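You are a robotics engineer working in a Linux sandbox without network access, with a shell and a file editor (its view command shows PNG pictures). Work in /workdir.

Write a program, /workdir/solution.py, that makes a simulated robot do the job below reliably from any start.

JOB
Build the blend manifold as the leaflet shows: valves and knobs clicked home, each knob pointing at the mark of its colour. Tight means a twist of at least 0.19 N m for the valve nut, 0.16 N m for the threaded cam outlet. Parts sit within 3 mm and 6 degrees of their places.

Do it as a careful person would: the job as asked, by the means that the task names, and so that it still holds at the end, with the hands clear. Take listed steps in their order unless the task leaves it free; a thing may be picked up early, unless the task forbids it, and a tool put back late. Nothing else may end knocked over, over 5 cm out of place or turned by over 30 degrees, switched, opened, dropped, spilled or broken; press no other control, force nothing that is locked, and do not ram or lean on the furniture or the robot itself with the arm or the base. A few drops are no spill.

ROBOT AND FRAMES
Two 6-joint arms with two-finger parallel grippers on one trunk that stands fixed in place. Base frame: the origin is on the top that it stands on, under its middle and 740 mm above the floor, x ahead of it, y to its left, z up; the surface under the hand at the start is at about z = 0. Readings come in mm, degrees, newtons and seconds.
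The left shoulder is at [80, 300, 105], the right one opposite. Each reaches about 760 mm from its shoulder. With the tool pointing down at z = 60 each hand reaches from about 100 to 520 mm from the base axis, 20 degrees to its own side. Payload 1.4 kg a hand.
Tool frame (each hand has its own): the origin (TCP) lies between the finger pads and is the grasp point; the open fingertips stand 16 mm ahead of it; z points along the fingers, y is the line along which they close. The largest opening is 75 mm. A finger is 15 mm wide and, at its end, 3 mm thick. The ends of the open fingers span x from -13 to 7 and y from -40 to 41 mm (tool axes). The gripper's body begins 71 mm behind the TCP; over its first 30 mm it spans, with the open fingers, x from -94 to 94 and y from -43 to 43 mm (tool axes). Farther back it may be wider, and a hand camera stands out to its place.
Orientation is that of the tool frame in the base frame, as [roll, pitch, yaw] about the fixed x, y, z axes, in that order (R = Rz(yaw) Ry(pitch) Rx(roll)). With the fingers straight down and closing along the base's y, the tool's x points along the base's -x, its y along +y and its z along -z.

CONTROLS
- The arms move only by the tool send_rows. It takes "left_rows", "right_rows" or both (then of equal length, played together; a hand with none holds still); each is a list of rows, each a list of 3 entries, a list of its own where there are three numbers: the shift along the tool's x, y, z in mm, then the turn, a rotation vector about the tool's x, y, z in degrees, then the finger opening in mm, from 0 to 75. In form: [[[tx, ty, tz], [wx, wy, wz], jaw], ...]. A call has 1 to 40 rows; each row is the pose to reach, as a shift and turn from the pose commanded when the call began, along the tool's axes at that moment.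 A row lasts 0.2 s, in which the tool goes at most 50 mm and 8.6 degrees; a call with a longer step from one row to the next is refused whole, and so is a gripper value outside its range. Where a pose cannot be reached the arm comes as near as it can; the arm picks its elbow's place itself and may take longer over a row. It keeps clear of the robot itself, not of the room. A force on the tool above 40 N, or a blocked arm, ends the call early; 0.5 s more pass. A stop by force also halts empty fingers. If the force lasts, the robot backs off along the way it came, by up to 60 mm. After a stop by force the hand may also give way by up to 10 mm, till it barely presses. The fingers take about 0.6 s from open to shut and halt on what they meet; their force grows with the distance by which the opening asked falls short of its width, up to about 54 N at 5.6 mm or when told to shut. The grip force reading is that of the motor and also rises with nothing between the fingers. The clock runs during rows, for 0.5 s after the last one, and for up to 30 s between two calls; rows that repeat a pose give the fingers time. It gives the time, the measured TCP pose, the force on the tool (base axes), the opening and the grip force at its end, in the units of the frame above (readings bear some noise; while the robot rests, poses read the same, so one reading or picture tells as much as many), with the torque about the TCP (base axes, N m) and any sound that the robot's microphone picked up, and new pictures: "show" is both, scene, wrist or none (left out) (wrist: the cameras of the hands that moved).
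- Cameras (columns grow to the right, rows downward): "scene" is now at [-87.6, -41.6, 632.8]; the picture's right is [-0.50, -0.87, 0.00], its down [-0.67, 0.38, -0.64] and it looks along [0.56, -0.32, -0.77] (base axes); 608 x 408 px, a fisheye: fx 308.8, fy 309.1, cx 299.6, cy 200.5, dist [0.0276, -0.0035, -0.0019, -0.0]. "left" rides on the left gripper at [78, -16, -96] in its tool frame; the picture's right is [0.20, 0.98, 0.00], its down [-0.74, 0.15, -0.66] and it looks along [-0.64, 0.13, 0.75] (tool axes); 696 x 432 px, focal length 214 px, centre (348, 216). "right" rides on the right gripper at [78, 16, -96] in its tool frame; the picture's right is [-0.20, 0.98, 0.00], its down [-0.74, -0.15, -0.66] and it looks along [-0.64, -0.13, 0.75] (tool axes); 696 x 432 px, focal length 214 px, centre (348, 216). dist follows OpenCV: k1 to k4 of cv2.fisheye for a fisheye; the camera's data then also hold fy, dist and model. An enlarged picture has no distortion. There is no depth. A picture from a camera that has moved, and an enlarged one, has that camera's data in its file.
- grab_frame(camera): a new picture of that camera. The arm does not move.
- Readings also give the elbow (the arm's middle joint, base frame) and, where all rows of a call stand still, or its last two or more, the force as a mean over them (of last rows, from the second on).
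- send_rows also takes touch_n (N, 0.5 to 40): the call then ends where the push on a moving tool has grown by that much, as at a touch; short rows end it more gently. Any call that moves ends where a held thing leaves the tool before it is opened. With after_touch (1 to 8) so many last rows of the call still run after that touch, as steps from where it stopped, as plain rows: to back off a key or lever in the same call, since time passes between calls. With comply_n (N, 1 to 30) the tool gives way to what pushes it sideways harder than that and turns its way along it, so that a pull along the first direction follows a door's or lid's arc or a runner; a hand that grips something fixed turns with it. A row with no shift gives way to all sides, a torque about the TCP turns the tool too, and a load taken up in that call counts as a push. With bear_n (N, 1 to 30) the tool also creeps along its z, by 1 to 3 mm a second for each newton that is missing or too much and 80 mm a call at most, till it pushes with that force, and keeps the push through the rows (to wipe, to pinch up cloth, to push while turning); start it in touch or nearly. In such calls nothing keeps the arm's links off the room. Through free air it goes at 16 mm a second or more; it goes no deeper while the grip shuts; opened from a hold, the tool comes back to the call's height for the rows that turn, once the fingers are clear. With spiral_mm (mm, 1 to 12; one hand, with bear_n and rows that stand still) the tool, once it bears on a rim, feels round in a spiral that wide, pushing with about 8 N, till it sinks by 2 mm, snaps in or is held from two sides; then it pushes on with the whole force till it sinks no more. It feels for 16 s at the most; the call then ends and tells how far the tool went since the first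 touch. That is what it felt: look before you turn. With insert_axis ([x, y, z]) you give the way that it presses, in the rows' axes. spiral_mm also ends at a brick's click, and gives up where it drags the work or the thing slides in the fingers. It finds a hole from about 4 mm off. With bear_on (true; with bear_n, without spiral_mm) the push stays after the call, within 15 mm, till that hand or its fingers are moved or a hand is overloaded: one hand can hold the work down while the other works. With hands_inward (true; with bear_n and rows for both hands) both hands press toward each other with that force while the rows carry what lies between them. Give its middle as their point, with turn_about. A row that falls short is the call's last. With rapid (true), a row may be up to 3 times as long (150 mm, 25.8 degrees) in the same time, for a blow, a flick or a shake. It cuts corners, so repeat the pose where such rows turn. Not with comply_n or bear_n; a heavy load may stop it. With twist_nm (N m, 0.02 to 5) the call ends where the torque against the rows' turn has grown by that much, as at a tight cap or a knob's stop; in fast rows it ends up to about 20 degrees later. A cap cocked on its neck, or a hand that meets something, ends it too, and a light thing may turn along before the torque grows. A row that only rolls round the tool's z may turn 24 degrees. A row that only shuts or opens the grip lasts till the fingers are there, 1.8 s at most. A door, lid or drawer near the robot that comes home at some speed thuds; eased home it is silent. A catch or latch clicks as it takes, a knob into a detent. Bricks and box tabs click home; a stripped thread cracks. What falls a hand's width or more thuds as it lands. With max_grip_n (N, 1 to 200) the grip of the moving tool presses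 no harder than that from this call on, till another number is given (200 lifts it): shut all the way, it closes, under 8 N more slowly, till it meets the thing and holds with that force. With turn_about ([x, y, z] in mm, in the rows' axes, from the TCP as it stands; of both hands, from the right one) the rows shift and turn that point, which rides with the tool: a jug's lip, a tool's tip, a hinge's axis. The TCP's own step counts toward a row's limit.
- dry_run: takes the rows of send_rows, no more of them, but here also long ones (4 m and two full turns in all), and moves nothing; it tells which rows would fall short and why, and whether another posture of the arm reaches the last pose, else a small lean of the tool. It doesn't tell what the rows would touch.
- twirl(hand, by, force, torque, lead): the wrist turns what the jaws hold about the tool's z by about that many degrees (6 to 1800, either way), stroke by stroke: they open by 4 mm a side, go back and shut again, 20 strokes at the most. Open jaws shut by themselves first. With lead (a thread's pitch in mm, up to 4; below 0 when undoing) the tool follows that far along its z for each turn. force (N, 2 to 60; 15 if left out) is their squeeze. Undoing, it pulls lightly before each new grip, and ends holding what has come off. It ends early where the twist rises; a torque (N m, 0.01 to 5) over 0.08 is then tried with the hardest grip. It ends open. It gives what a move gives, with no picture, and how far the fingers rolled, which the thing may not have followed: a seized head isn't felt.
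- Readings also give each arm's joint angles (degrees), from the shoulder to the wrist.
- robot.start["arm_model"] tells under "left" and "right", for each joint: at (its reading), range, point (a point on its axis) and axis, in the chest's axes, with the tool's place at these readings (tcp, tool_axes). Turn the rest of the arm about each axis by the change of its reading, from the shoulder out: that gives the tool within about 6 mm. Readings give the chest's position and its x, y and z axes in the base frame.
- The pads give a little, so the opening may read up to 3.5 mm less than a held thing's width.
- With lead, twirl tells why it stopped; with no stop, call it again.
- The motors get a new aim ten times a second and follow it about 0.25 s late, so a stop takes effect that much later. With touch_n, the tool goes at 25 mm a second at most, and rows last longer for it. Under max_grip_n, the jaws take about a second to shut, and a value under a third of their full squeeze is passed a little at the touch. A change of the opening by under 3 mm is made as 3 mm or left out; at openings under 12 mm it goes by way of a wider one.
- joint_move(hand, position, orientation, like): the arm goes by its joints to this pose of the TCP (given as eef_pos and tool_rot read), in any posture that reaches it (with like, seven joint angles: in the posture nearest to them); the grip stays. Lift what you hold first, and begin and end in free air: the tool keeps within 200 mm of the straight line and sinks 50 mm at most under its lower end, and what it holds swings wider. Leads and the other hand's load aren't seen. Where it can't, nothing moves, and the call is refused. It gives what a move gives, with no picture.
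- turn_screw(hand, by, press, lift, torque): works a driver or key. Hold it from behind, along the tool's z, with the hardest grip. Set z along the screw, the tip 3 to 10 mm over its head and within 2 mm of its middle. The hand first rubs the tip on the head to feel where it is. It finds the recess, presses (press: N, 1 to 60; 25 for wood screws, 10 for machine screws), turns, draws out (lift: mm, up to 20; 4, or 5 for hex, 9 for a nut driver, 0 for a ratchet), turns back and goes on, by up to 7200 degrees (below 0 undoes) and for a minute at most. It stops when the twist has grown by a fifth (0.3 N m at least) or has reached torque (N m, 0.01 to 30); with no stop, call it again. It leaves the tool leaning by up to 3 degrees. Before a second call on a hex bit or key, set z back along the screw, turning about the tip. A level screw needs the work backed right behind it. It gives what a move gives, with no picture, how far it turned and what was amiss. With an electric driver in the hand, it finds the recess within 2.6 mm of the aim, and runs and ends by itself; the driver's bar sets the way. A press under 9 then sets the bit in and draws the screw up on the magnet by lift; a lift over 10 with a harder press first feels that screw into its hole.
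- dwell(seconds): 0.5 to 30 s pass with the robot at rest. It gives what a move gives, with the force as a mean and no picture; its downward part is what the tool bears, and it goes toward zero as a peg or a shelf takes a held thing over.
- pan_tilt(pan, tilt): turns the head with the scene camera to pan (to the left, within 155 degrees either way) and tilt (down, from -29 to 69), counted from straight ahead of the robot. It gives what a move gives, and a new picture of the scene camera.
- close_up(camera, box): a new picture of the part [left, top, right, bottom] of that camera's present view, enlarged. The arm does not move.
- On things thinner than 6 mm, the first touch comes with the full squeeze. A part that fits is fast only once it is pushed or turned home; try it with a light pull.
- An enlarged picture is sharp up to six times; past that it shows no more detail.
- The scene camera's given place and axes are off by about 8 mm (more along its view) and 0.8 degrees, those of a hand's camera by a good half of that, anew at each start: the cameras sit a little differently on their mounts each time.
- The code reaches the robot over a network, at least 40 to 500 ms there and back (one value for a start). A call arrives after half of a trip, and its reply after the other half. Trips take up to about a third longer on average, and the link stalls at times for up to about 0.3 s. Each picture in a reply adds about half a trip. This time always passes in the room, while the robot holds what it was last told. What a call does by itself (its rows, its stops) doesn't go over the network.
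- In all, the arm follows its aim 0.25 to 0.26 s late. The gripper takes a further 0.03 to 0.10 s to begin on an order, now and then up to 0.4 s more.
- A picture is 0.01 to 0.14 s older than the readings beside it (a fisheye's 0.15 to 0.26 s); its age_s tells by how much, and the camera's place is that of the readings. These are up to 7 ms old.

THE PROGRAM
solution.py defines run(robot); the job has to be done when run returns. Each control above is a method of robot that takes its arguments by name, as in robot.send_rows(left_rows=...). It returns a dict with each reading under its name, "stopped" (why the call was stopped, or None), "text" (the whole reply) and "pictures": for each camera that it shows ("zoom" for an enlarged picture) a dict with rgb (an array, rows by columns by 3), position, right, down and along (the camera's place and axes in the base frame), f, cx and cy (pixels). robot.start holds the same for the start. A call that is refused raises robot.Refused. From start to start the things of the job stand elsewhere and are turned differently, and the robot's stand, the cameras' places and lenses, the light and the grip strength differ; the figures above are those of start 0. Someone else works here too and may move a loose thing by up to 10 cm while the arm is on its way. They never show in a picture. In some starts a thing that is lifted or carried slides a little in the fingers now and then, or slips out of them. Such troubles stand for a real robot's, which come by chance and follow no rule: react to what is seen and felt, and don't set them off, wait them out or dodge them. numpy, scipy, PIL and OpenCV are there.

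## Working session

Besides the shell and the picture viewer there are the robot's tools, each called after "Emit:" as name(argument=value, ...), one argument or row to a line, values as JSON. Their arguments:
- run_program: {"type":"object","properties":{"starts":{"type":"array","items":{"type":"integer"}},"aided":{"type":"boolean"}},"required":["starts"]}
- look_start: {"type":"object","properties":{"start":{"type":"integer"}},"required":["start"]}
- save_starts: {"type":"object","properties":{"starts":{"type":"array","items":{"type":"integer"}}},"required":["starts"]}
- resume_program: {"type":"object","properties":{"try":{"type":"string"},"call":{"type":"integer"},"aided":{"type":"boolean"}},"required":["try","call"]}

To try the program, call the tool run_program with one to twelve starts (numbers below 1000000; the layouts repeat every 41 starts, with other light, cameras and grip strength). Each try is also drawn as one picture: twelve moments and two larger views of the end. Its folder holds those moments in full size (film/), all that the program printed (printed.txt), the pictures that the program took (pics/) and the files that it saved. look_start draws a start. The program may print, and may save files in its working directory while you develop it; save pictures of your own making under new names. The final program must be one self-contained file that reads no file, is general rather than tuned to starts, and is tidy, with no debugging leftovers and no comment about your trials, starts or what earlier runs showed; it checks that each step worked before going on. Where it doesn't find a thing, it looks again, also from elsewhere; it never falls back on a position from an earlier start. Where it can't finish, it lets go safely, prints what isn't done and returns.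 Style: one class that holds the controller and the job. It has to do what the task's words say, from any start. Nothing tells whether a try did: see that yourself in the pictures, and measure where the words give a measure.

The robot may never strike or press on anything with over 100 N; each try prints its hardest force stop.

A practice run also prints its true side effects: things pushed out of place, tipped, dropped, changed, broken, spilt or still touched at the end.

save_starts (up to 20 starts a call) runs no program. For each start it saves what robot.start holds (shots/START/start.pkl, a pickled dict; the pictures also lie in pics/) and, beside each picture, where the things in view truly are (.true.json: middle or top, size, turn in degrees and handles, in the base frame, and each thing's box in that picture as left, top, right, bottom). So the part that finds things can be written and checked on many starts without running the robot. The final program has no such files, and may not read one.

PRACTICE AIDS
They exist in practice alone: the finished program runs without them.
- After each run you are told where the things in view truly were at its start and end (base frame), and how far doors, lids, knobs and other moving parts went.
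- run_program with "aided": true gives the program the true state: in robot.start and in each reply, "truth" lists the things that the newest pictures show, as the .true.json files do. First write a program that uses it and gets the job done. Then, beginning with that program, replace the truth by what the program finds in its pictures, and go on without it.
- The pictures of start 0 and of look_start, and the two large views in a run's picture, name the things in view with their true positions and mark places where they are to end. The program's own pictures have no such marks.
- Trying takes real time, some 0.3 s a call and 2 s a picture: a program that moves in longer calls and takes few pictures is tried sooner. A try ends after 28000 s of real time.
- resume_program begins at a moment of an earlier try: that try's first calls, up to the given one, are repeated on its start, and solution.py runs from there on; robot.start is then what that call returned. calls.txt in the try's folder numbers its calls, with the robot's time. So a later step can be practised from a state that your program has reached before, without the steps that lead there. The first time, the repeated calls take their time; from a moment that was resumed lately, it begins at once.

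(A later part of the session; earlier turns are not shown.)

View /workdir/runs/075_start30/film.png

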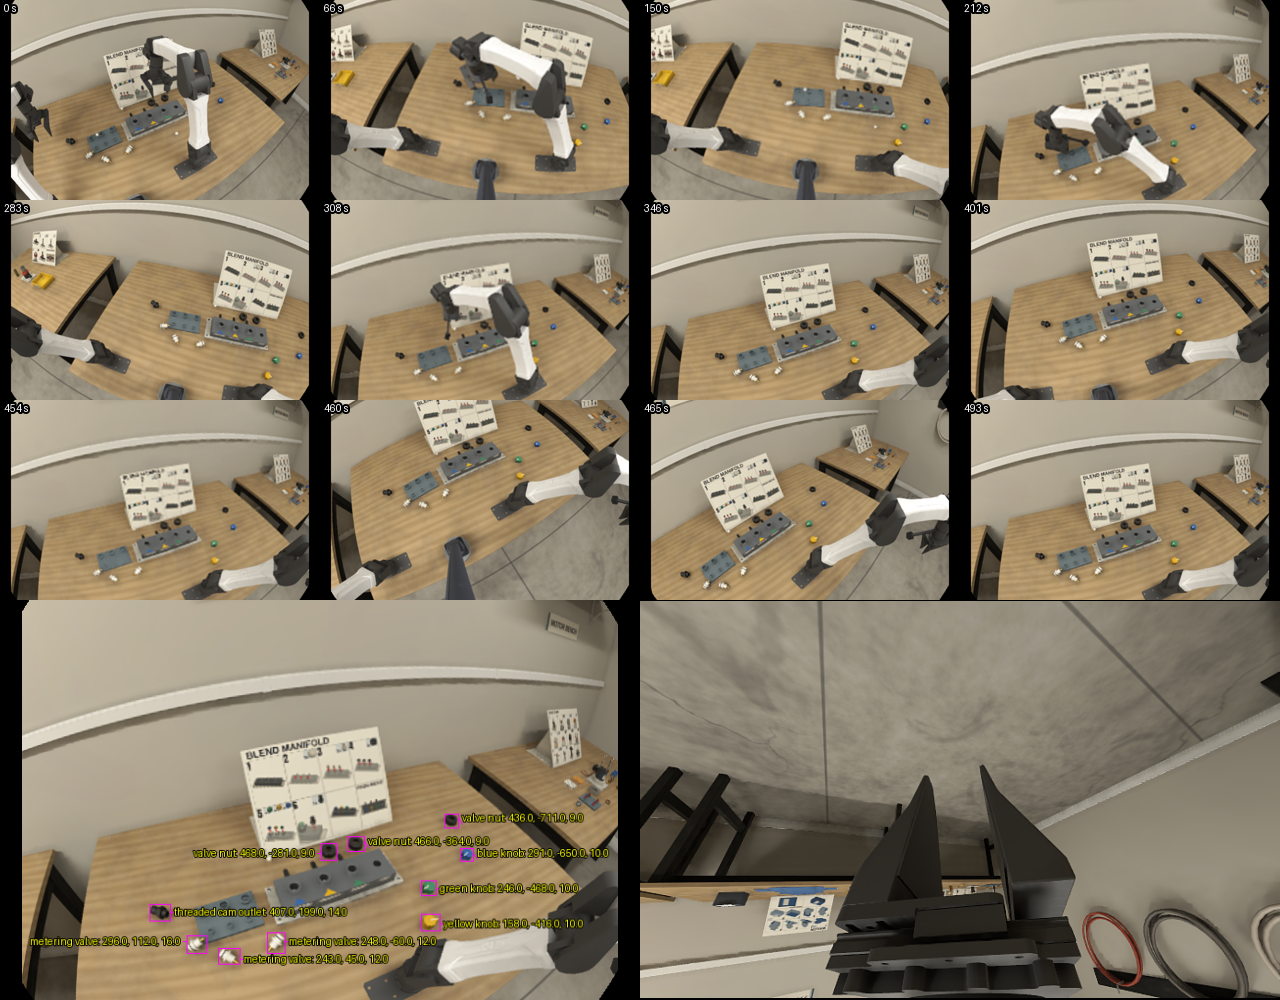

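View /workdir/runs/075_start34/film.png

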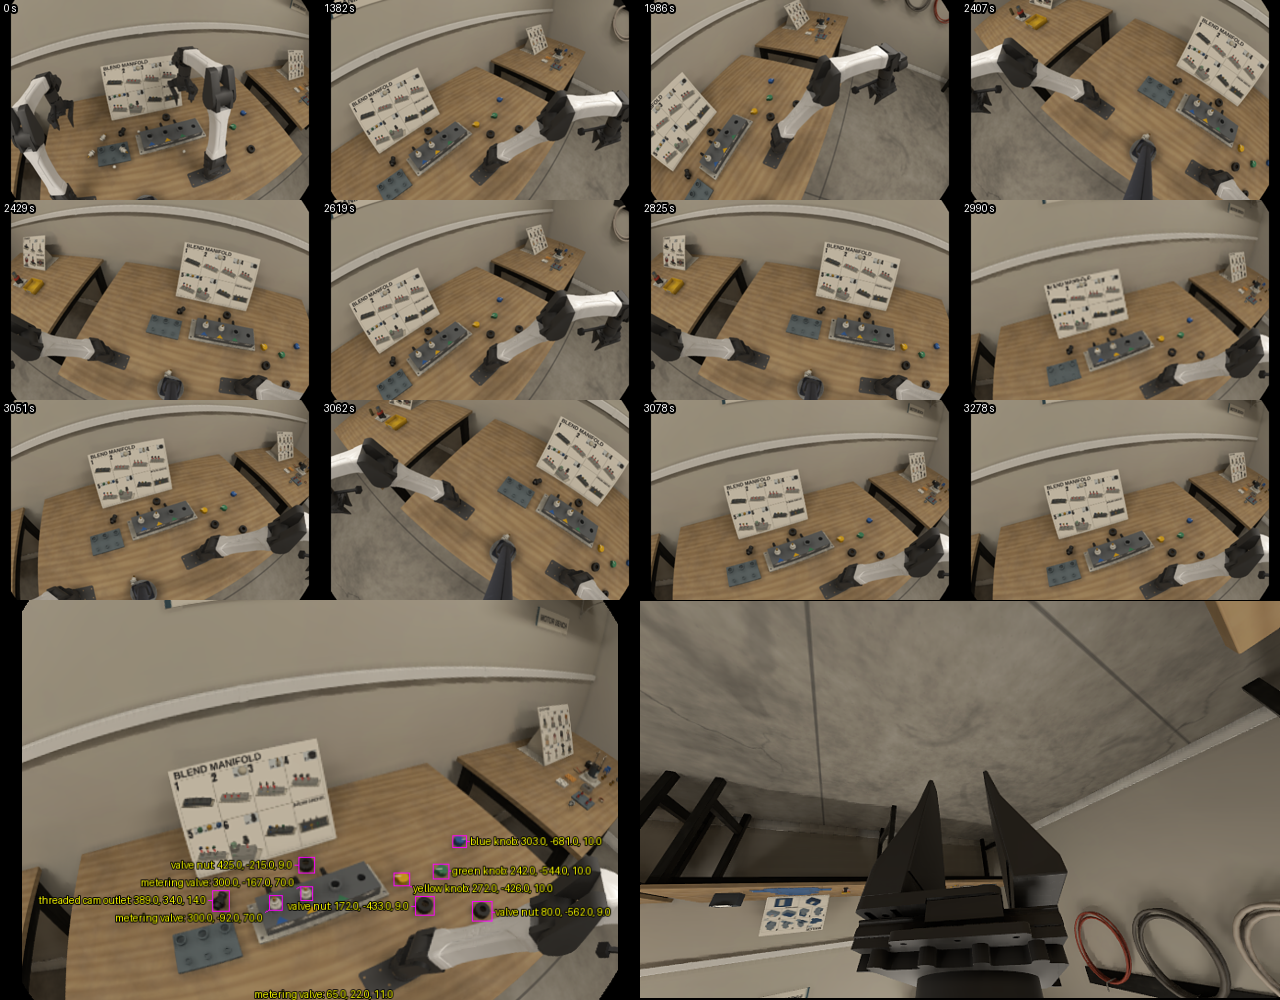

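```bash
cd /workdir; ls; wc -l p?.py; cat build.sh stub_job.txt devrun.py
```

```text
D.npy
L.py
L.sh
S.py
__pycache__
a.txt
b.txt
bak10
bak11
bak5
bak6
bak7
bak8
bak9
blend.py
build.sh
cal.pkl
cal2.pkl
dev.py
devrun.py
e1.py
e2.py
e3.py
e4.py
ed.py
fits
flip.py
flipviews.pkl
guard0.pkl
guard1.pkl
holds.pkl
m1.png
m2.png
mech.py
mem.txt
mont.py
p1.py
p1_old.py.txt
p2.py
p3.py
p4.py
p5.py
p6.py
parts.pkl
pics
refac.py
refac2.py
resume.txt
runs
sets.pkl
shots
show.py
showm.py
solution.py
start0
stiff.pkl
stub_job.txt
t1.py
t10.py
t11.py
t12.py
t13.py
t14.py
t15.py
t16.py
t17.py
t18.py
t19.py
t2.py
t20.py
t21.py
t22.py
t23.py
t24.py
t25.py
t26.py
t27.py
t28.py
t29.py
t3.py
t30.py
t31.py
t32.py
t33.py
t34.py
t35.py
t36.py
t37.py
t38.py
t39.py
t4.py
t40.py
t41.py
t42.py
t43.py
t44.py
t45.py
t46.py
t47.py
t48.py
t49.py
t5.py
t50.py
t51.py
t52.py
t6.py
t60.py
t61.py
t62.py
t63.py
t64.py
t65.py
t66.py
t67.py
t68.py
t69.py
t7.py
t70.py
t71.py
t72.py
t73.py
t74.py
t75.py
t76.py
t77.py
t78.py
t8.py
t80.py
t81.py
t82.py
t83.py
t84.py
t85.py
t86.py
t87.py
t88.py
t89.py
t9.py
v1.py
var.txt
vt.py
vw.py
woods.pkl
   336 p1.py
   221 p2.py
   151 p3.py
   177 p4.py
   515 p5.py
   517 p6.py
  1917 total
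cd /workdir; cat p[0-9].py > blend.py
import os; os.environ["OPENBLAS_NUM_THREADS"]="1"
import sys; sys.path.insert(0,'/workdir')
from devrun import *
def run(robot): job(robot,13)
"""dev-only tracing wrapper round blend.py"""
import blend, numpy as np, cv2, time, pickle, traceback, os, functools, glob
from blend import *
np.set_printoptions(precision=1,suppress=True,linewidth=200)
class G: f=None; b=None; n=0; calls=0; depth=0; truth={}; t0=time.time(); fits=[]
def log(*a): print(f'{G.calls:4d}','  '*G.depth,*a,file=G.f,flush=True)
def P(T): return f'{T[:3,3].round(1)} t{tilt_of(T):.0f} h{heading_of(T[:3,2]) if 8<tilt_of(T)<172 else heading_of(T[:3,0]):.0f}'
def brief(x):
    if isinstance(x,np.ndarray): return P(x) if x.shape==(4,4) else str(x.round(1)) if x.size<8 else f'<{x.shape}>'
    if isinstance(x,Record) and hasattr(x,'root'): return x.name
    if isinstance(x,Record): return '{'+' '.join(f'{k}={brief(v)}' for k,v in vars(x).items() if k in('kind','pose','hand','cost','stage','name','hold'))+'}'
    if isinstance(x,float): return f'{x:.2f}'
    if isinstance(x,(list,tuple)): return '['+' '.join(map(brief,x[:4]))+']'
    return str(x)[:160]
def overlay(view,hidden,model,poses,solids,name):
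    im=(np.clip((view.rgb/255.)**.7,0,1)*255).astype(np.uint8)[:,:,::-1].copy(); im[hidden]=(im[hidden]*.7+np.array([50,0,50])).astype(np.uint8)
    for pose,col in zip(poses,((255,200,0),(0,0,255))):
        for u in project(view,carried(pose,outline(view,model,pose,solids)[0])): cv2.circle(im,tuple(int(np.clip(v+.5,-9999,9999)) for v in u),1,col,-1)
    cv2.putText(im,name,(4,16),0,.55,(0,255,255),1); cv2.imwrite(f'fits/{name.split()[0]}.jpg',im)
QUIET={'kinds_left','is_ball_on_plate','call','read','read_joints','true_joints','joints_to_ask','joints','tool','push','is_holding','send','run_joints','run_line','asked','obstacles','camera_pose','look','zoom','look_from_head','covered','clutter','level_at','viewpoints','doubt','sight','calibrate','take_turn','tool_costs','grip_costs','seat_pose','glide','shift','stages','__init__','held_pose','travel','manifold_sides','lookouts','ease','rise','tool_for','nearest_hand','twist','seat','best_grip','awkwardness','insist','sits_right','shut_on','approach','park','tuck','set_jaw','table_margin'}
def trace(name,fn):
    @functools.wraps(fn)
    def w(s,*a,**k):
        log(name,*map(brief,a)); G.depth+=1
        try: r=fn(s,*a,**k)
        except (ValueError,IndexError,RuntimeError,cv2.error) as e:
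            log('VALUEERROR',traceback.format_exc()); raise
        except Setback as e:
            if not getattr(e,'told',0): log('SETBACK',e); e.told=1
            raise
        finally: G.depth-=1
        if r is not None: log(' ->',brief(r))
        if name in('observe',): log('   loose',' '.join(f'{p.kind}{p.pose[:3,3].round().astype(int)}' for p in s.loose).replace('  ',' '))
        if name in('calibrate_arm',): log('   man',P(s.manifold),*[f'\n        {c.name} {np.array2string(c.errors.ravel(),precision=2)}' for c in s.cameras])
        return r
    return w
def install():
    if getattr(blend,'_traced',0): return
    blend._traced=1; B=ManifoldBuilder
    for n,fn in list(vars(B).items()):
        if callable(fn) and n not in QUIET: setattr(B,n,trace(n,fn))
    call=B.call
    def c(s,control,**k):
        G.calls+=1; r=call(s,control,**k)
        for t in r.get('truth') or []: G.truth[t['name'],tuple(t['centre'])]=t
        if control=='send_rows':
            h='left' if 'left_rows' in k else 'right'; H=s.hands[h=='right']; T=s.tool(H); known=('time_s','left_','right_','chest','head pan','left joints','right joints','truth','stopped','stops so')
            ex=[l[:90] for l in r['text'].split('\n') if l and not l.startswith(known)]
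            log('.',h[0],len(k[h+'_rows']),{a:b for a,b in k.items() if 'rows' not in a} or '',T[:3,3].round(1),f't{180-tilt_of(T):.0f} r{s.read_joints(H)[5]:.0f}','F',r[h+'_contact_force'],'Tz',r[h+'_torque'][2],'w',r[h+'_width'],(r['stopped'] or '')[:70],ex or '')
        return r
    B.call=c
    fe=blend.fit_edges
    def f(view,hidden,model,pose,spread,reach=3,with_solids=True,pivot=None):
        r=fe(view,hidden,model,pose,spread,reach,with_solids,pivot)
        import sys; who=sys._getframe(1); who=who.f_back.f_back if 0 else who; who=who.f_back if who.f_code.co_name=='<genexpr>' else who; fr=who.f_code.co_name
        if fr=='match_part' and who.f_locals['reach']>20: return r
        G.n+=1; kind=[k for k,m in PARTS.items() if m is model] or ['man' if model is MANIFOLD else 'other']
        name=f'{G.calls:04d}_{G.n}_{kind[0]} {fr} s{r.support:.2f}'; overlay(view,hidden,model,(pose,r.pose),with_solids,name)
        log('fit',name,'n',r.hits,P(r.pose),'d',(r.pose[:3,3]-pose[:3,3]).round(1),offset(inverse(pose)@r.pose)[3:].round(1)); return r
    blend.fit_edges=f
def start(robot):
    G.f=open('log.txt','w'); G.calls=G.n=G.depth=0; G.truth={}; G.t0=time.time(); os.makedirs('fits',exist_ok=True); install()
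    if robot.start['time_s']>0:
        d,G.calls=open('/workdir/resume.txt').read().split(); G.calls=int(G.calls)
        b=ManifoldBuilder.__new__(ManifoldBuilder); S=sorted((int(f.split('_')[-1][:-4]),f) for f in glob.glob(f'/workdir/runs/{d}/state_*.pkl')); c,f=[x for x in S if x[0]<=G.calls][-1]; load(b,f); b.robot=robot
        if c!=G.calls:
            b.reading.update(robot.start)
            for h in b.hands:
                h.aim=tool_pose(h,b.read_joints(h)); h.jaw=b.read(h,'width')
                if abs(b.read_joints(h)[0]-PARKED[0])>10: b.hand=h
        return b
    return ManifoldBuilder(robot)
def save(b,name): pickle.dump({k:v for k,v in vars(b).items() if k!='robot'},open(name,'wb'))
def load(b,name):
    vars(b).update(pickle.load(open(name,'rb')))
    for h in b.hands: h.mishaps=[]
    for c in b.cameras: c.palette=palette_of(c.lens)
    if not hasattr(b,'fallen'): b.fallen=set()
def job(robot,last=13):
    b=start(robot); blend.print=log
    try:
        if robot.start['time_s']==0: b.insist(b.prepare)
        for n in range(len(b.seated),last):
            save(b,f'state_{n}_{G.calls}.pkl'); log('=== STEP',n,STEPS[n],'t',b.reading['time_s'],'real',round(time.time()-G.t0)); b.insist(b.attempt,n)
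        save(b,f'state_{last}_{G.calls}.pkl'); b.park(b.hand); log('=== DONE real',round(time.time()-G.t0),'cpu',round(time.process_time()),'rss',__import__('resource').getrusage(0).ru_maxrss//1000)
        if last==13: b.look_from_head(b.manifold[:3,3],190)
    except Exception: log('=== FAILED',traceback.format_exc())
```

```bash
cd /workdir; mkdir -p bak12; cp p?.py bak12/; cp blend.py bak12/blend_075.py; cat p5.py
```

```text
# ---------------------------------------------------------------- the controller and the job

# Doubt about each camera's errors: its mount and its base (shift, turn), then its arm's joint offsets and sag.
HAND_SPREAD = [(3, 3, 6, 0.3, 0.3, 0.3), (6, 6, 2, 0.3, 0.7, 0.3), (0.7, 0.4, 0.4, 2, 2, 3), (0.05,) * 6]
HEAD_SPREAD = [(6, 6, 14, 0.7, 0.7, 0.7), (2, 2, 1, 0.2, 0.2, 0.2), (1,) * 6, (1,) * 6]
ERROR_SPREAD = np.array([HAND_SPREAD, HAND_SPREAD, HEAD_SPREAD])
SURVEY = ((190, 170), (470, 130), (190, -200), (470, -230), (150, -570), (450, -560), (700, -350))


class Setback(Exception):
    """A step went wrong in a way that a fresh look and another try may mend."""


class ManifoldBuilder:
    def __init__(self, robot):
        self.robot = robot
        self.reading = dict(robot.start)
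        self.hands = [Record(name=name, side=side, root=frame(SHOULDERS[name]), jaw=75.0, mishaps=[])
                      for name, side in SIDES.items()]
        self.head = Record(name="scene", root=np.eye(4))
        self.cameras = [*self.hands, self.head]
        for camera in self.cameras:
            camera.lens = robot.start["pictures"][camera.name]
            camera.palette = palette_of(camera.lens)
            camera.base, camera.errors = camera.root, np.zeros(ERROR_SPREAD.shape[1:])
        for hand in self.hands:
            hand.aim = tool_pose(hand, self.read_joints(hand))
            hand.mount = inverse(hand.aim) @ given_camera(hand.lens)
        self.sightings = []
        self.manifold = self.board = self.leaflet = self.table = None
        self.loose, self.seated, self.fallen = [], [], set()
        self.held = self.kind = None
        self.hand = self.hands[1]
        self.clicked, self.turned = False, 0
        self.setbacks = 0
        self.random = np.random.default_rng(0)

    # ------------------------------------------------------------ readings

    def call(self, control, **arguments):
        try:
            reply = getattr(self.robot, control)(**arguments)
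        except self.robot.Refused as refusal:
            raise Setback(f"{control} was refused: {refusal}") from refusal
        self.reading.update(reply)
        self.clicked |= any(line.startswith("heard") and ("snap" in line or "click" in line)
                            for line in reply["text"].splitlines())
        return reply

    def read(self, hand, name):
        return self.reading[f"{hand.name}_{name}"]

    def read_joints(self, hand):
        return np.delete(self.read(hand, "joint angles"), 2)

    def true_joints(self, hand, joints):
        torque = weight_torque(hand, joints)
        return joints + hand.errors[2] + (SAG + hand.errors[3]) * torque + PLAY * np.tanh(torque / 0.1)

    def joints_to_ask(self, hand, joints):
        return 2 * joints - self.true_joints(hand, joints)

    def joints(self, hand):
        return self.true_joints(hand, self.read_joints(hand))

    def tool(self, hand):
        return tool_pose(hand, self.joints(hand))

    def push(self, hand):
        """How hard the tool presses down."""
        return self.read(hand, "contact_force")[2]

    def is_holding(self, hand, kind, hold):
        return WIDTHS[kind] - 4.5 < self.read(hand, "width") < width_of(kind, hold) + 0.3

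    # ------------------------------------------------------------ motion

    def send(self, hand, poses, **options):
        """Runs the tool through poses as the motors count them; tells why it stopped early, if it did."""
        while len(poses):
            rows = offset(inverse(hand.aim) @ np.array(poses[:40]))
            rows = rows[:np.argmax(np.r_[np.linalg.norm(rows[:, 3:], axis=1) > 165, True])]
            arguments = {hand.name + "_rows": [[row[:3].tolist(), row[3:].tolist(), float(hand.jaw)] for row in rows]}
            stopped = self.call("send_rows", **arguments, **options)["stopped"]
            hand.aim, poses = poses[len(rows) - 1], poses[len(rows):]
            reached = tool_pose(hand, self.read_joints(hand))
            if not stopped and distance(reached[:3, 3], hand.aim[:3, 3]) > 40:
                stopped = "the arm fell short"
            if stopped or "bear_n" in options:
                hand.aim = reached
            elif not len(poses) and abs(self.push(hand)) < 4:
                lag = offset(inverse(hand.aim) @ reached).reshape(2, 3)
                excess = np.clip(1 - np.array([1.2, 0.6]) / (np.linalg.norm(lag, axis=1) + 1e-9), 0, 1)
                hand.aim = hand.aim @ frame(*(lag * excess[:, None]))
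            if self.held and self.held.hand is hand and not self.is_holding(**vars(self.held)):
                raise Setback(f"the {self.held.kind} slipped in the fingers")
            if stopped:
                return stopped
        return None

    def run_joints(self, hand, stations):
        path = joint_path(hand, [joints_for(hand, hand.aim), *self.joints_to_ask(hand, np.array(stations))])
        stopped = self.send(hand, tool_pose(hand, np.vstack([path, path[-1]])))
        if stopped:
            raise Setback("a move was stopped: " + stopped)

    def run_line(self, hand, end, pace, **options):
        """Goes straight to a pose as the motors count it, by pace mm a row."""
        step = offset(inverse(hand.aim) @ end)
        count = int(max(np.linalg.norm(step[:3]) / pace, np.linalg.norm(step[3:]) / 4)) + 1
        shares = np.r_[np.arange(1, count + 1) / count, 1]
        return self.send(hand, [hand.aim @ frame(*(share * step).reshape(2, 3)) for share in shares], **options)

    def asked(self, hand, tools):
        """The poses to ask for so that the tool truly gets to these."""
        joints = joints_for(hand, tools)
        if np.isnan(joints).any():
            raise Setback("a pose is out of reach")
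        return tool_pose(hand, self.joints_to_ask(hand, joints))

    def glide(self, hand, tool, pace=12, **options):
        return self.run_line(hand, self.asked(hand, tool), pace, **options)

    def shift(self, hand, way, pace=12, **options):
        return self.run_line(hand, shifted(hand.aim, way), pace, **options)

    def settle(self, hand, tool, tolerance=1.5):
        """Goes to a pose in free air and takes out what friction leaves over."""
        self.glide(hand, tool)
        for _ in range(4):
            gap = tool[:3, 3] - self.tool(hand)[:3, 3]
            if np.linalg.norm(gap * (1, 1, 0.3)) < tolerance:
                break
            self.shift(hand, 0.7 * gap)
        if distance(tool[:3, 3], self.tool(hand)[:3, 3]) > 5:
            raise Setback("the hand does not get to its place")

    def approach(self, hand, tool):
        """Goes slowly toward a pose until the tool meets something. Friction can feign a touch, so it tries twice."""
        for force in (7, 12):
            if not self.glide(hand, tool, 2, touch_n=force):
                break
        self.ease(hand)

    def rise(self, hand):
        """Draws the hand straight back from its work, as far as it reaches."""
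        tools = np.array([backed_off(self.tool(hand), length) for length in (LIFT, 25, 15, 5)])
        self.glide(hand, tools[np.argmax(joint_room(joints_for(hand, tools)) > 1)])

    def ease(self, hand):
        """Rises till the tool hardly presses."""
        for _ in range(3):
            if self.push(hand) < 4:
                break
            self.shift(hand, UP * (self.push(hand) - 2) / 3)

    def set_jaw(self, hand, jaw, **options):
        hand.jaw = min(jaw, 75)
        self.send(hand, [hand.aim] * 3, **options)

    def obstacles(self, without=None):
        things = [solid.points for solid in STAND + FOOT_PLATES]
        things += [circle(55, 370, hand.base[:3, 3]) for hand in self.hands]
        placed = [(MANIFOLD, self.manifold)] + [(PARTS[part.kind], part.pose) for part in self.loose + self.seated
                                                if part is not without]
        if self.board is not None:
            placed.append((BOARD, self.board))
        things += [carried(pose, solid.points) for model, pose in placed for solid in model.solids]
        return obstacle_map(things, [carried(self.leaflet, LEAFLET.points), carried(self.manifold, WALL.points)])

    def travel(self, hand, goal, margin=14):
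        """Goes to these joint angles by the shortest of some ways that keeps clear of everything."""
        def detours(joints):
            tucked = np.r_[min(joints[0], INMOST_SWING), TUCKED[1:5], joints[5]]
            tool = tool_pose(hand, joints)
            escapes = joints_for(hand, np.array([shifted(tool, way) for way in (
                55 * UP, 35 * UP - 35 * tool[:3, 2], 25 * UP, -45 * tool[:3, 2])]))
            escapes = escapes[joint_room(escapes) > 2][:2]
            return [[], [joints + 0.35 * (tucked - joints)], [tucked]] + [
                [escape, *rest] for escape in escapes for rest in ([], [tucked])]

        if np.isnan(goal).any():
            raise Setback("a pose is out of reach")
        obstacles, start, best = self.obstacles(), self.joints(hand), (np.inf, None)
        for leaving in detours(start):
            for arriving in detours(goal):
                stations = [start, *leaving, *arriving[::-1], goal]
                path = np.vstack([start, joint_path(hand, stations, (9, 4))])
                room = room_for(obstacles, hand, path, hand.jaw, self.held)
                if room.min() > min(room[0], room[-1], 3) - 1.5 and len(path) + (margin - room).clip(0).sum() < best[0]:
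                    best = (len(path) + (margin - room).clip(0).sum(), stations[1:])
        if best[1] is None:
            raise Setback("there is no clear way")
        self.run_joints(hand, best[1])

    def tuck(self, hand):
        """Draws the hand up and in, and swings the arm out of the scene camera's way."""
        swing = self.joints(hand)[0]
        if abs(swing - PARKED[0]) > 10:
            self.run_joints(hand, [np.r_[swing, TUCKED[1:]], np.r_[PARKED[0], TUCKED[1:]], PARKED])

    def park(self, hand):
        if abs(self.joints(hand)[0] - PARKED[0]) > 10:
            self.travel(hand, np.r_[min(self.joints(hand)[0], INMOST_SWING), TUCKED[1:]])
            self.tuck(hand)

    def take_turn(self, hand):
        """Leaves the table to this hand."""
        self.park(self.hands[hand is self.hands[0]])
        self.hand = hand
        if abs(self.joints(hand)[0] - PARKED[0]) <= 10:
            self.run_joints(hand, [np.r_[PARKED[0], TUCKED[1:]], np.r_[-50, TUCKED[1:]]])

    # ------------------------------------------------------------ looking

    def camera_pose(self, camera, source):
        """True pose of a camera; the source is its arm's joint readings, or the scene camera's given pose."""
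        if camera is self.head:
            pose = camera.base @ source
        else:
            pose = tool_pose(camera, self.true_joints(camera, source)) @ camera.mount
        return pose @ frame(*camera.errors[0].reshape(2, 3))

    def look(self, camera, box=None):
        """A new view, with the mask of the pixels that the robot hides."""
        if box is None:
            picture = self.call("grab_frame", camera=camera.name)["pictures"][camera.name]
        else:
            picture = self.call("close_up", camera=camera.name, box=[int(side) for side in box])["pictures"]["zoom"]
        source = given_camera(picture) if camera is self.head else self.read_joints(camera)
        view = make_view(picture, self.camera_pose(camera, source), camera.palette)
        view.owner, view.source = camera, source
        view.arms = silhouette(view, STAND, np.eye(4), 14) | silhouette(view, FOOT_PLATES, np.eye(4), 5)
        view.fingers = np.zeros_like(view.arms)
        for hand in self.hands:
            frames, gripper = link_frames(hand, self.joints(hand)), fingers(self.read(hand, "width")) + PALM
            if hand is camera:
                view.fingers = silhouette(view, gripper, frames[-1], 1.2)
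                bodies = zip(LINK_SOLIDS[:2], frames)
            else:
                bodies = [*zip(LINK_SOLIDS, frames), (gripper + camera_solids(hand.side), frames[-1])]
            for solids, pose in bodies:
                view.arms |= silhouette(view, solids, pose, 14)
        view.hidden = view.arms | view.fingers
        if self.leaflet is not None:
            grey = silhouette(view, MANIFOLD.solids, self.manifold, 4)
            if self.board is not None:
                grey |= silhouette(view, BOARD.solids, self.board, 4)
            view.maps["black"] = np.maximum(view.maps["black"], view.maps["glossy black"].clip(0, 1) * ~grey)
        return view

    def zoom(self, hand, points, margin):
        """An enlarged view of these points and a margin in mm round them."""
        lens, size = hand.lens, np.array(hand.lens["rgb"].shape[1::-1])
        local = carried(inverse(self.camera_pose(hand, self.read_joints(hand))), points)
        pixels = pixels_of(Record(f=lens["f"], middle=np.array([lens["cx"], lens["cy"]])), local).clip(0, size)
        span = np.ptp(pixels, axis=0) + 2 * margin * lens["f"] / max(local[:, 2].mean(), 50)
        half = size * np.clip((span / size).max(), 1 / 6, 1) / 2
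        middle = np.clip((pixels.min(0) + pixels.max(0)) / 2, half, size - half)
        return self.look(hand, np.r_[middle - half, middle + half])

    def look_from_head(self, place, span=200):
        sight = np.r_[place[:2], 0] - self.head.lens["position"]
        tilt = np.degrees(np.arctan2(-sight[2], np.linalg.norm(sight[:2])))
        picture = self.call("pan_tilt", pan=float(heading_of(sight)), tilt=float(min(tilt, 68)))["pictures"]["scene"]
        lens = Record(camera=given_camera(picture), f=picture["f"], middle=np.array([picture["cx"], picture["cy"]]))
        middle = np.clip(project(lens, np.r_[place[:2], 0]), span / 2, np.array(picture["rgb"].shape[1::-1]) - span / 2)
        return self.look(self.head, np.r_[middle - span / 2, middle + span / 2])

    def covered(self, view, parts, margin=2):
        """The pixels that the robot, what it holds, or these parts hide."""
        hidden = view.hidden
        if self.held:
            parts = [*parts, Record(kind=self.held.kind, pose=self.tool(self.held.hand) @ self.held.hold)]
        for part in parts:
            hidden = hidden | silhouette(view, PARTS[part.kind].solids, part.pose, margin)
        return hidden

    def manifold_sides(self, view):
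        return silhouette(view, MANIFOLD.solids, self.manifold, 2.5) & ~silhouette(view, BLOCK_FACE, self.manifold, 0)

    def clutter(self, view):
        """The pixels where no loose part is to be sought."""
        table = silhouette(view, [self.table], np.eye(4), 0) | silhouette(view, BLOCK_FACE, self.manifold, 0)
        table &= ~silhouette(view, LEAFLET.solids, self.leaflet, 4)
        table &= ~silhouette(view, MANIFOLD.solids if view.owner is self.head else MOUTHS, self.manifold, 4)
        return self.covered(view, self.seated, 4) | self.manifold_sides(view) | ~table

    def level_at(self, view, pixel):
        """Height of the top on which a part rests that shows at this pixel."""
        for pose, model, overhang in ((self.manifold, BLOCK_FACE[0], 0), (self.board, BOARD.solids[0], 6)):
            if pose is not None:
                low, high = model.points.min(0), model.points.max(0)
                place = carried(inverse(pose), on_plane(view, pixel, high[2] + 10))
                if (np.maximum(low - place, place - high)[:2] < overhang).all():
                    return high[2]
        return 0

    def sight_board(self, view):
        """Takes the board's place anew from a view, so that it agrees with what else the view shows."""
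        hidden = self.clutter(view)
        shown = visible(project(view, carried(self.board, BOARD.points)), hidden).mean()
        if shown > 0.15 and distance(view.camera[:3, 3], self.board[:3, 3]) < 300:
            match = slide_match(view, hidden, BOARD, self.board @ turned("z", (-3, 0, 3)), 2.5, 20)
            fit = fit_edges(view, hidden, BOARD, match.pose, (5, 5, 2, 1, 1, 2), 6, False)
            if fit.support > 0.5 and fit.hits > 60:
                self.board = posed(fit.pose[:3, 3] * (1, 1, 0), heading_of(fit.pose[:3, 0]))

    def kinds_left(self):
        return list(dict.fromkeys(kind for kind, _ in STEPS[len(self.seated):]))

    def observe(self, view):
        """Brings the board's place and the list of loose parts up to date with a view."""
        def is_plain(part):
            sight = view.camera[:3, 3] - part.pose[:3, 3]
            return np.linalg.norm(sight) < 2 * view.f and sight[2] > 0.4 * np.linalg.norm(sight)

        def is_likely(part):
            is_in_reach = min(distance(part.pose[:3, 3], hand.base[:3, 3]) for hand in self.hands) < 760
            return is_in_reach and (part.pose[2, 3] < BLOCK_TOP or part.kind == self.kind)

        if self.board is not None and view.owner is not self.head:
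            self.sight_board(view)
        hidden = self.clutter(view)
        found = find_parts(view, hidden, self.kinds_left(), self.fallen, self.level_at)
        found = [part for part in found if is_plain(part) and is_likely(part)]
        for part in list(self.loose):
            twins = [new for new in found if distance(new.pose[:3, 3], part.pose[:3, 3]) < 20]
            shown = visible(project(view, carried(part.pose, PART_POINTS[part.kind])), hidden).mean()
            enough = min(part.seen, 0.9)
            if is_plain(part) and shown > enough or any(new.seen >= enough for new in twins):
                self.loose = [other for other in self.loose if other is not part]
            else:
                found = [new for new in found if all(new is not twin for twin in twins)]
        self.loose += found
        if self.kind == "ball" and all(part.kind != "ball" for part in self.loose):
            self.loose += filter(None, [ball_on_plate(view, self.manifold, 0.79)])

    def viewpoints(self, hand, target, near, far, margin):
        """Joint angles from which the hand's camera sees a point past its fingers, and its lines of sight."""
        count, uniform = 5000, self.random.uniform
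        tools = turned("z", uniform(0, 360, count)) @ DOWNWARD @ turned("y", uniform(-55, 30, count))
        tools = tools @ turned("x", uniform(-30, 30, count))
        rays = np.c_[uniform(-0.55, 0.55, count), uniform(-0.6, -0.1, count), np.ones(count)]
        rays *= (uniform(near, far, count) / np.linalg.norm(rays, axis=1))[:, None]
        tools = shifted(tools, target - np.einsum("nij,nj->ni", tools[:, :3, :3], carried(hand.mount, rays)))
        joints, eyes = joints_for(hand, tools), carried(tools, hand.mount[:3, 3])
        keep = np.flatnonzero((joint_room(joints) > 8) & (eyes[:, 2] - target[2] > 0.4 * np.linalg.norm(rays, axis=1)))
        obstacles = self.obstacles()
        keep = keep[room_for(obstacles, hand, joints[keep], 75) > margin]
        if not len(keep):
            raise Setback("the hand finds no place to look from")
        sights = eyes[keep] - target
        beam = target + sights[:, None] * np.linspace(0.2, 0.7, 12)[:, None]
        return joints[keep], sights, room_at(obstacles, beam).min(1)

    def go_and_look(self, hand, target, slant=20, length=170, near=None):
        """Brings the hand's camera to where it sees a point from about this slant and distance."""
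        self.take_turn(hand)
        joints, sights, beam_room = self.viewpoints(hand, target, 0.85 * length, 2 * length, 18)
        lengths = np.linalg.norm(sights, axis=1)
        slants = np.degrees(np.arccos(sights[:, 2] / lengths))
        way = abs(joints - (self.joints(hand) if near is None else near)).sum(1)
        costs = abs(slants - slant) / 6 + abs(lengths - length) / 35 + (20 - beam_room).clip(0) / 3 + way / 70
        self.travel(hand, joints[np.argmin(costs + self.doubt(costs.shape))])

    def doubt(self, size):
        """Chance added to costs, so that a step that has failed is tried in another way."""
        return self.random.uniform(0, 0.8 * min(self.setbacks, 5), size)

    # ------------------------------------------------------------ calibration

    def sight(self, view, fit, anchor):
        """Keeps what a fit of one of the anchors or of the "fingers" says about the camera's pose."""
        noise = [0.5] * 3 + [0.12] * 3 if anchor in ANCHORS else [0.3] * 3 + [0.2] * 3
        covariance = inverse(fit.information + 1e-4 * np.eye(6)) + np.diag(noise) ** 2
        pose, weight = inverse(fit.pose) @ view.camera, inverse(np.linalg.cholesky(covariance))
        self.sightings.append(Record(camera=view.owner, source=view.source, anchor=anchor, pose=pose, weight=weight))

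    def calibrate(self):
        """Finds the errors of arms and cameras, and the anchors' places, that best explain all sightings."""
        groups = [[entry for entry in self.sightings if entry.camera is camera and entry.anchor == anchor]
                  for camera in self.cameras for anchor in (*ANCHORS, "fingers")]
        anchors = sorted(set(ANCHORS) & {entry.anchor for entry in self.sightings})

        def misfit(values):
            errors, places = np.split(values, [ERROR_SPREAD.size])
            for camera, own in zip(self.cameras, errors.reshape(ERROR_SPREAD.shape) * ERROR_SPREAD):
                camera.errors, camera.base = own, camera.root @ frame(*own[1].reshape(2, 3))
            terms, poses = [errors], {}
            for anchor, (x, y, heading, *slant) in zip(anchors, places.reshape(-1, 5)):
                setattr(self, anchor, posed((x, y, 0), heading))
                poses[anchor] = getattr(self, anchor) @ frame(turn=(*slant, 0))
                terms.append(np.divide(slant, (0.1, 0.4) if anchor == "manifold" else 0.1))
            for group in filter(None, groups):
                camera, anchor, sources = group[0].camera, group[0].anchor, np.array([entry.source for entry in group])
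                pose = poses[anchor] if anchor in poses else tool_pose(camera, self.true_joints(camera, sources))
                seen, reckoned = pose @ np.array([entry.pose for entry in group]), self.camera_pose(camera, sources)
                gaps = np.c_[(seen - reckoned)[:, :3, 3], offset(seen @ inverse(reckoned))[:, 3:]]
                terms.append(np.einsum("nij,nj->ni", [entry.weight for entry in group], gaps).ravel())
            return np.concatenate(terms)

        aims = [inverse(hand.base) @ hand.aim for hand in self.hands]
        values = np.r_[np.ravel([camera.errors for camera in self.cameras] / ERROR_SPREAD),
                       np.ravel([(*offset(getattr(self, anchor))[[0, 1, 5]], 0, 0) for anchor in anchors])]
        slopes, weights = approx_fprime(values, misfit, 1e-4), 1
        for _ in range(8):
            values -= np.linalg.solve(weights * slopes.T @ slopes, weights * slopes.T @ misfit(values))
            weights = 1 / np.hypot(1, misfit(values) / 2.5)
        for hand, aim in zip(self.hands, aims):
            hand.aim = hand.base @ aim

    def sight_anchor(self, view, anchor):
        """Finds an anchor near its known place in a view, and calibrates with it."""
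        model, eye = ANCHORS[anchor], view.camera[:3, 3]
        match = slide_match(view, view.hidden, model, getattr(self, anchor) @ turned("z", (-5, 0, 5)), 3, 45)
        fit = fit_edges(view, view.hidden, model, match.pose, (12, 12, 12, 2.5, 2.5, 2.5), 8, False, eye)
        is_found = fit.support > 0.55 and fit.hits > 90
        if is_found:
            self.sight(view, fit, anchor)
            self.calibrate()
        return is_found

    def sight_fingers(self, hand, jaw):
        self.set_jaw(hand, jaw)
        tips, tool = shape(fingers(self.read(hand, "width"))[:4]), self.tool(hand)
        view = self.zoom(hand, carried(tool, tips.points), 12)
        hidden = view.arms | silhouette(view, fingers(self.read(hand, "width"))[4:], tool, 4)
        fit = fit_edges(view, hidden, tips, tool, (5, 5, 5, 0.5, 0.5, 0.5), 8, pivot=view.camera[:3, 3])
        if fit.support > 0.5:
            self.sight(view, fit, "fingers")
            self.calibrate()

    def tour(self, hand, anchor, stops):
        """Shows an anchor to a hand's camera from postures that differ widely; tells how often it was found."""
        points = carried(getattr(self, anchor), ANCHORS[anchor].prints[0].points)
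        size = distance(points[0], points[-1])
        joints, sights, _ = self.viewpoints(hand, points.mean(0), 100 + size / 3, 150 + size, 60)
        steep = np.argsort(-sights[:, 2] / np.linalg.norm(sights, axis=1))[:max(len(joints) * 2 // 3, 12)]
        joints, chosen = joints[steep], [0]
        scaled = joints / (20, 20, 25, 25, 25, 60)
        while len(chosen) < stops:
            chosen.append(np.argmax(np.linalg.norm(scaled[:, None] - scaled[chosen], axis=2).min(1)))
        postures, seen = list(joints[chosen]), 0
        while postures:
            nearest = np.argmin(abs(np.array(postures) - self.joints(hand)).max(1))
            self.travel(hand, postures.pop(nearest), 55)
            seen += self.sight_anchor(self.zoom(hand, points, 35), anchor)
        return seen

    def calibrate_arm(self, hand):
        """Shows the fingers to the hand's camera, then the manifold and the board."""
        self.take_turn(hand)
        self.travel(hand, np.r_[35, TUCKED[1:]])
        for jaw in (40, 75):
            self.sight_fingers(hand, jaw)
        if self.tour(hand, "manifold", 8) < 4:
            raise Setback(f"the {hand.name} camera does not make out the manifold")
        if self.board is not None:
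            self.tour(hand, "board", 5)

    def beside_manifold(self, view):
        """Brings a scene view up to date with the calibration; masks all but the table round the manifold."""
        view.camera = self.camera_pose(self.head, view.source)
        off_table = ~silhouette(view, [self.table], np.eye(4), 0)
        return view.hidden | off_table | silhouette(view, MANIFOLD.solids, self.manifold, 5)

    def find_leaflet(self, overview):
        hidden = self.beside_manifold(overview)
        self.leaflet = self.manifold @ frame((195, 0, 0))
        for reach, turns in ((150, np.arange(-24, 25, 4)), (30, np.arange(-4, 5))):
            self.leaflet = slide_match(overview, hidden, LEAFLET, self.leaflet @ turned("z", turns), 5, reach).pose
        hidden = overview.hidden | silhouette(overview, MANIFOLD.solids, self.manifold, 5)
        for _ in range(3):
            fit = fit_edges(overview, hidden, LEAFLET_FACE, self.leaflet, (10, 10, 0.01, 0.01, 0.01, 3), 8)
            self.leaflet = fit.pose

    def find_board(self, overview):
        board = find_grey(overview, self.beside_manifold(overview), BOARD, BOARD_TOP)
        if board is not None:
            view = self.look_from_head(board[:3, 3], 115)
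            fits = [fit_edges(view, view.hidden, BOARD, pose, (5, 5, 0.3, 0.1, 0.1, 4), 6)
                    for pose in board @ turned("z", (0, 180))]
            self.board = max(fits, key=lambda fit: fit.hits).pose
            self.sight_anchor(view, "board")

    def find_manifold(self):
        """Looks for the manifold from the head, in several directions if need be; gives the view that shows it."""
        for place in ((400, -170), (400, 100), (300, -450), (650, -170)):
            overview = self.look_from_head(place, 380)
            self.table = table_outline([overview])
            off_table = ~silhouette(overview, [self.table], np.eye(4), 0)
            self.manifold = find_grey(overview, overview.hidden | off_table, MANIFOLD, BLOCK_TOP)
            if self.manifold is None:
                continue
            if self.sight_anchor(self.look_from_head(self.manifold[:3, 3], 170), "manifold"):
                return overview
        raise Setback("the manifold is not to be seen")

    def prepare(self):
        for hand in self.hands:
            self.tuck(hand)
        overview = self.find_manifold()
        self.find_leaflet(overview)
        self.find_board(overview)
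        for hand in self.hands[::-1]:
            self.calibrate_arm(hand)
        self.park(self.hand)
        views = [self.look_from_head(place) for place in SURVEY]
        self.table = table_outline(views)
        self.find_leaflet(overview)
        for view in views:
            self.observe(view)
```

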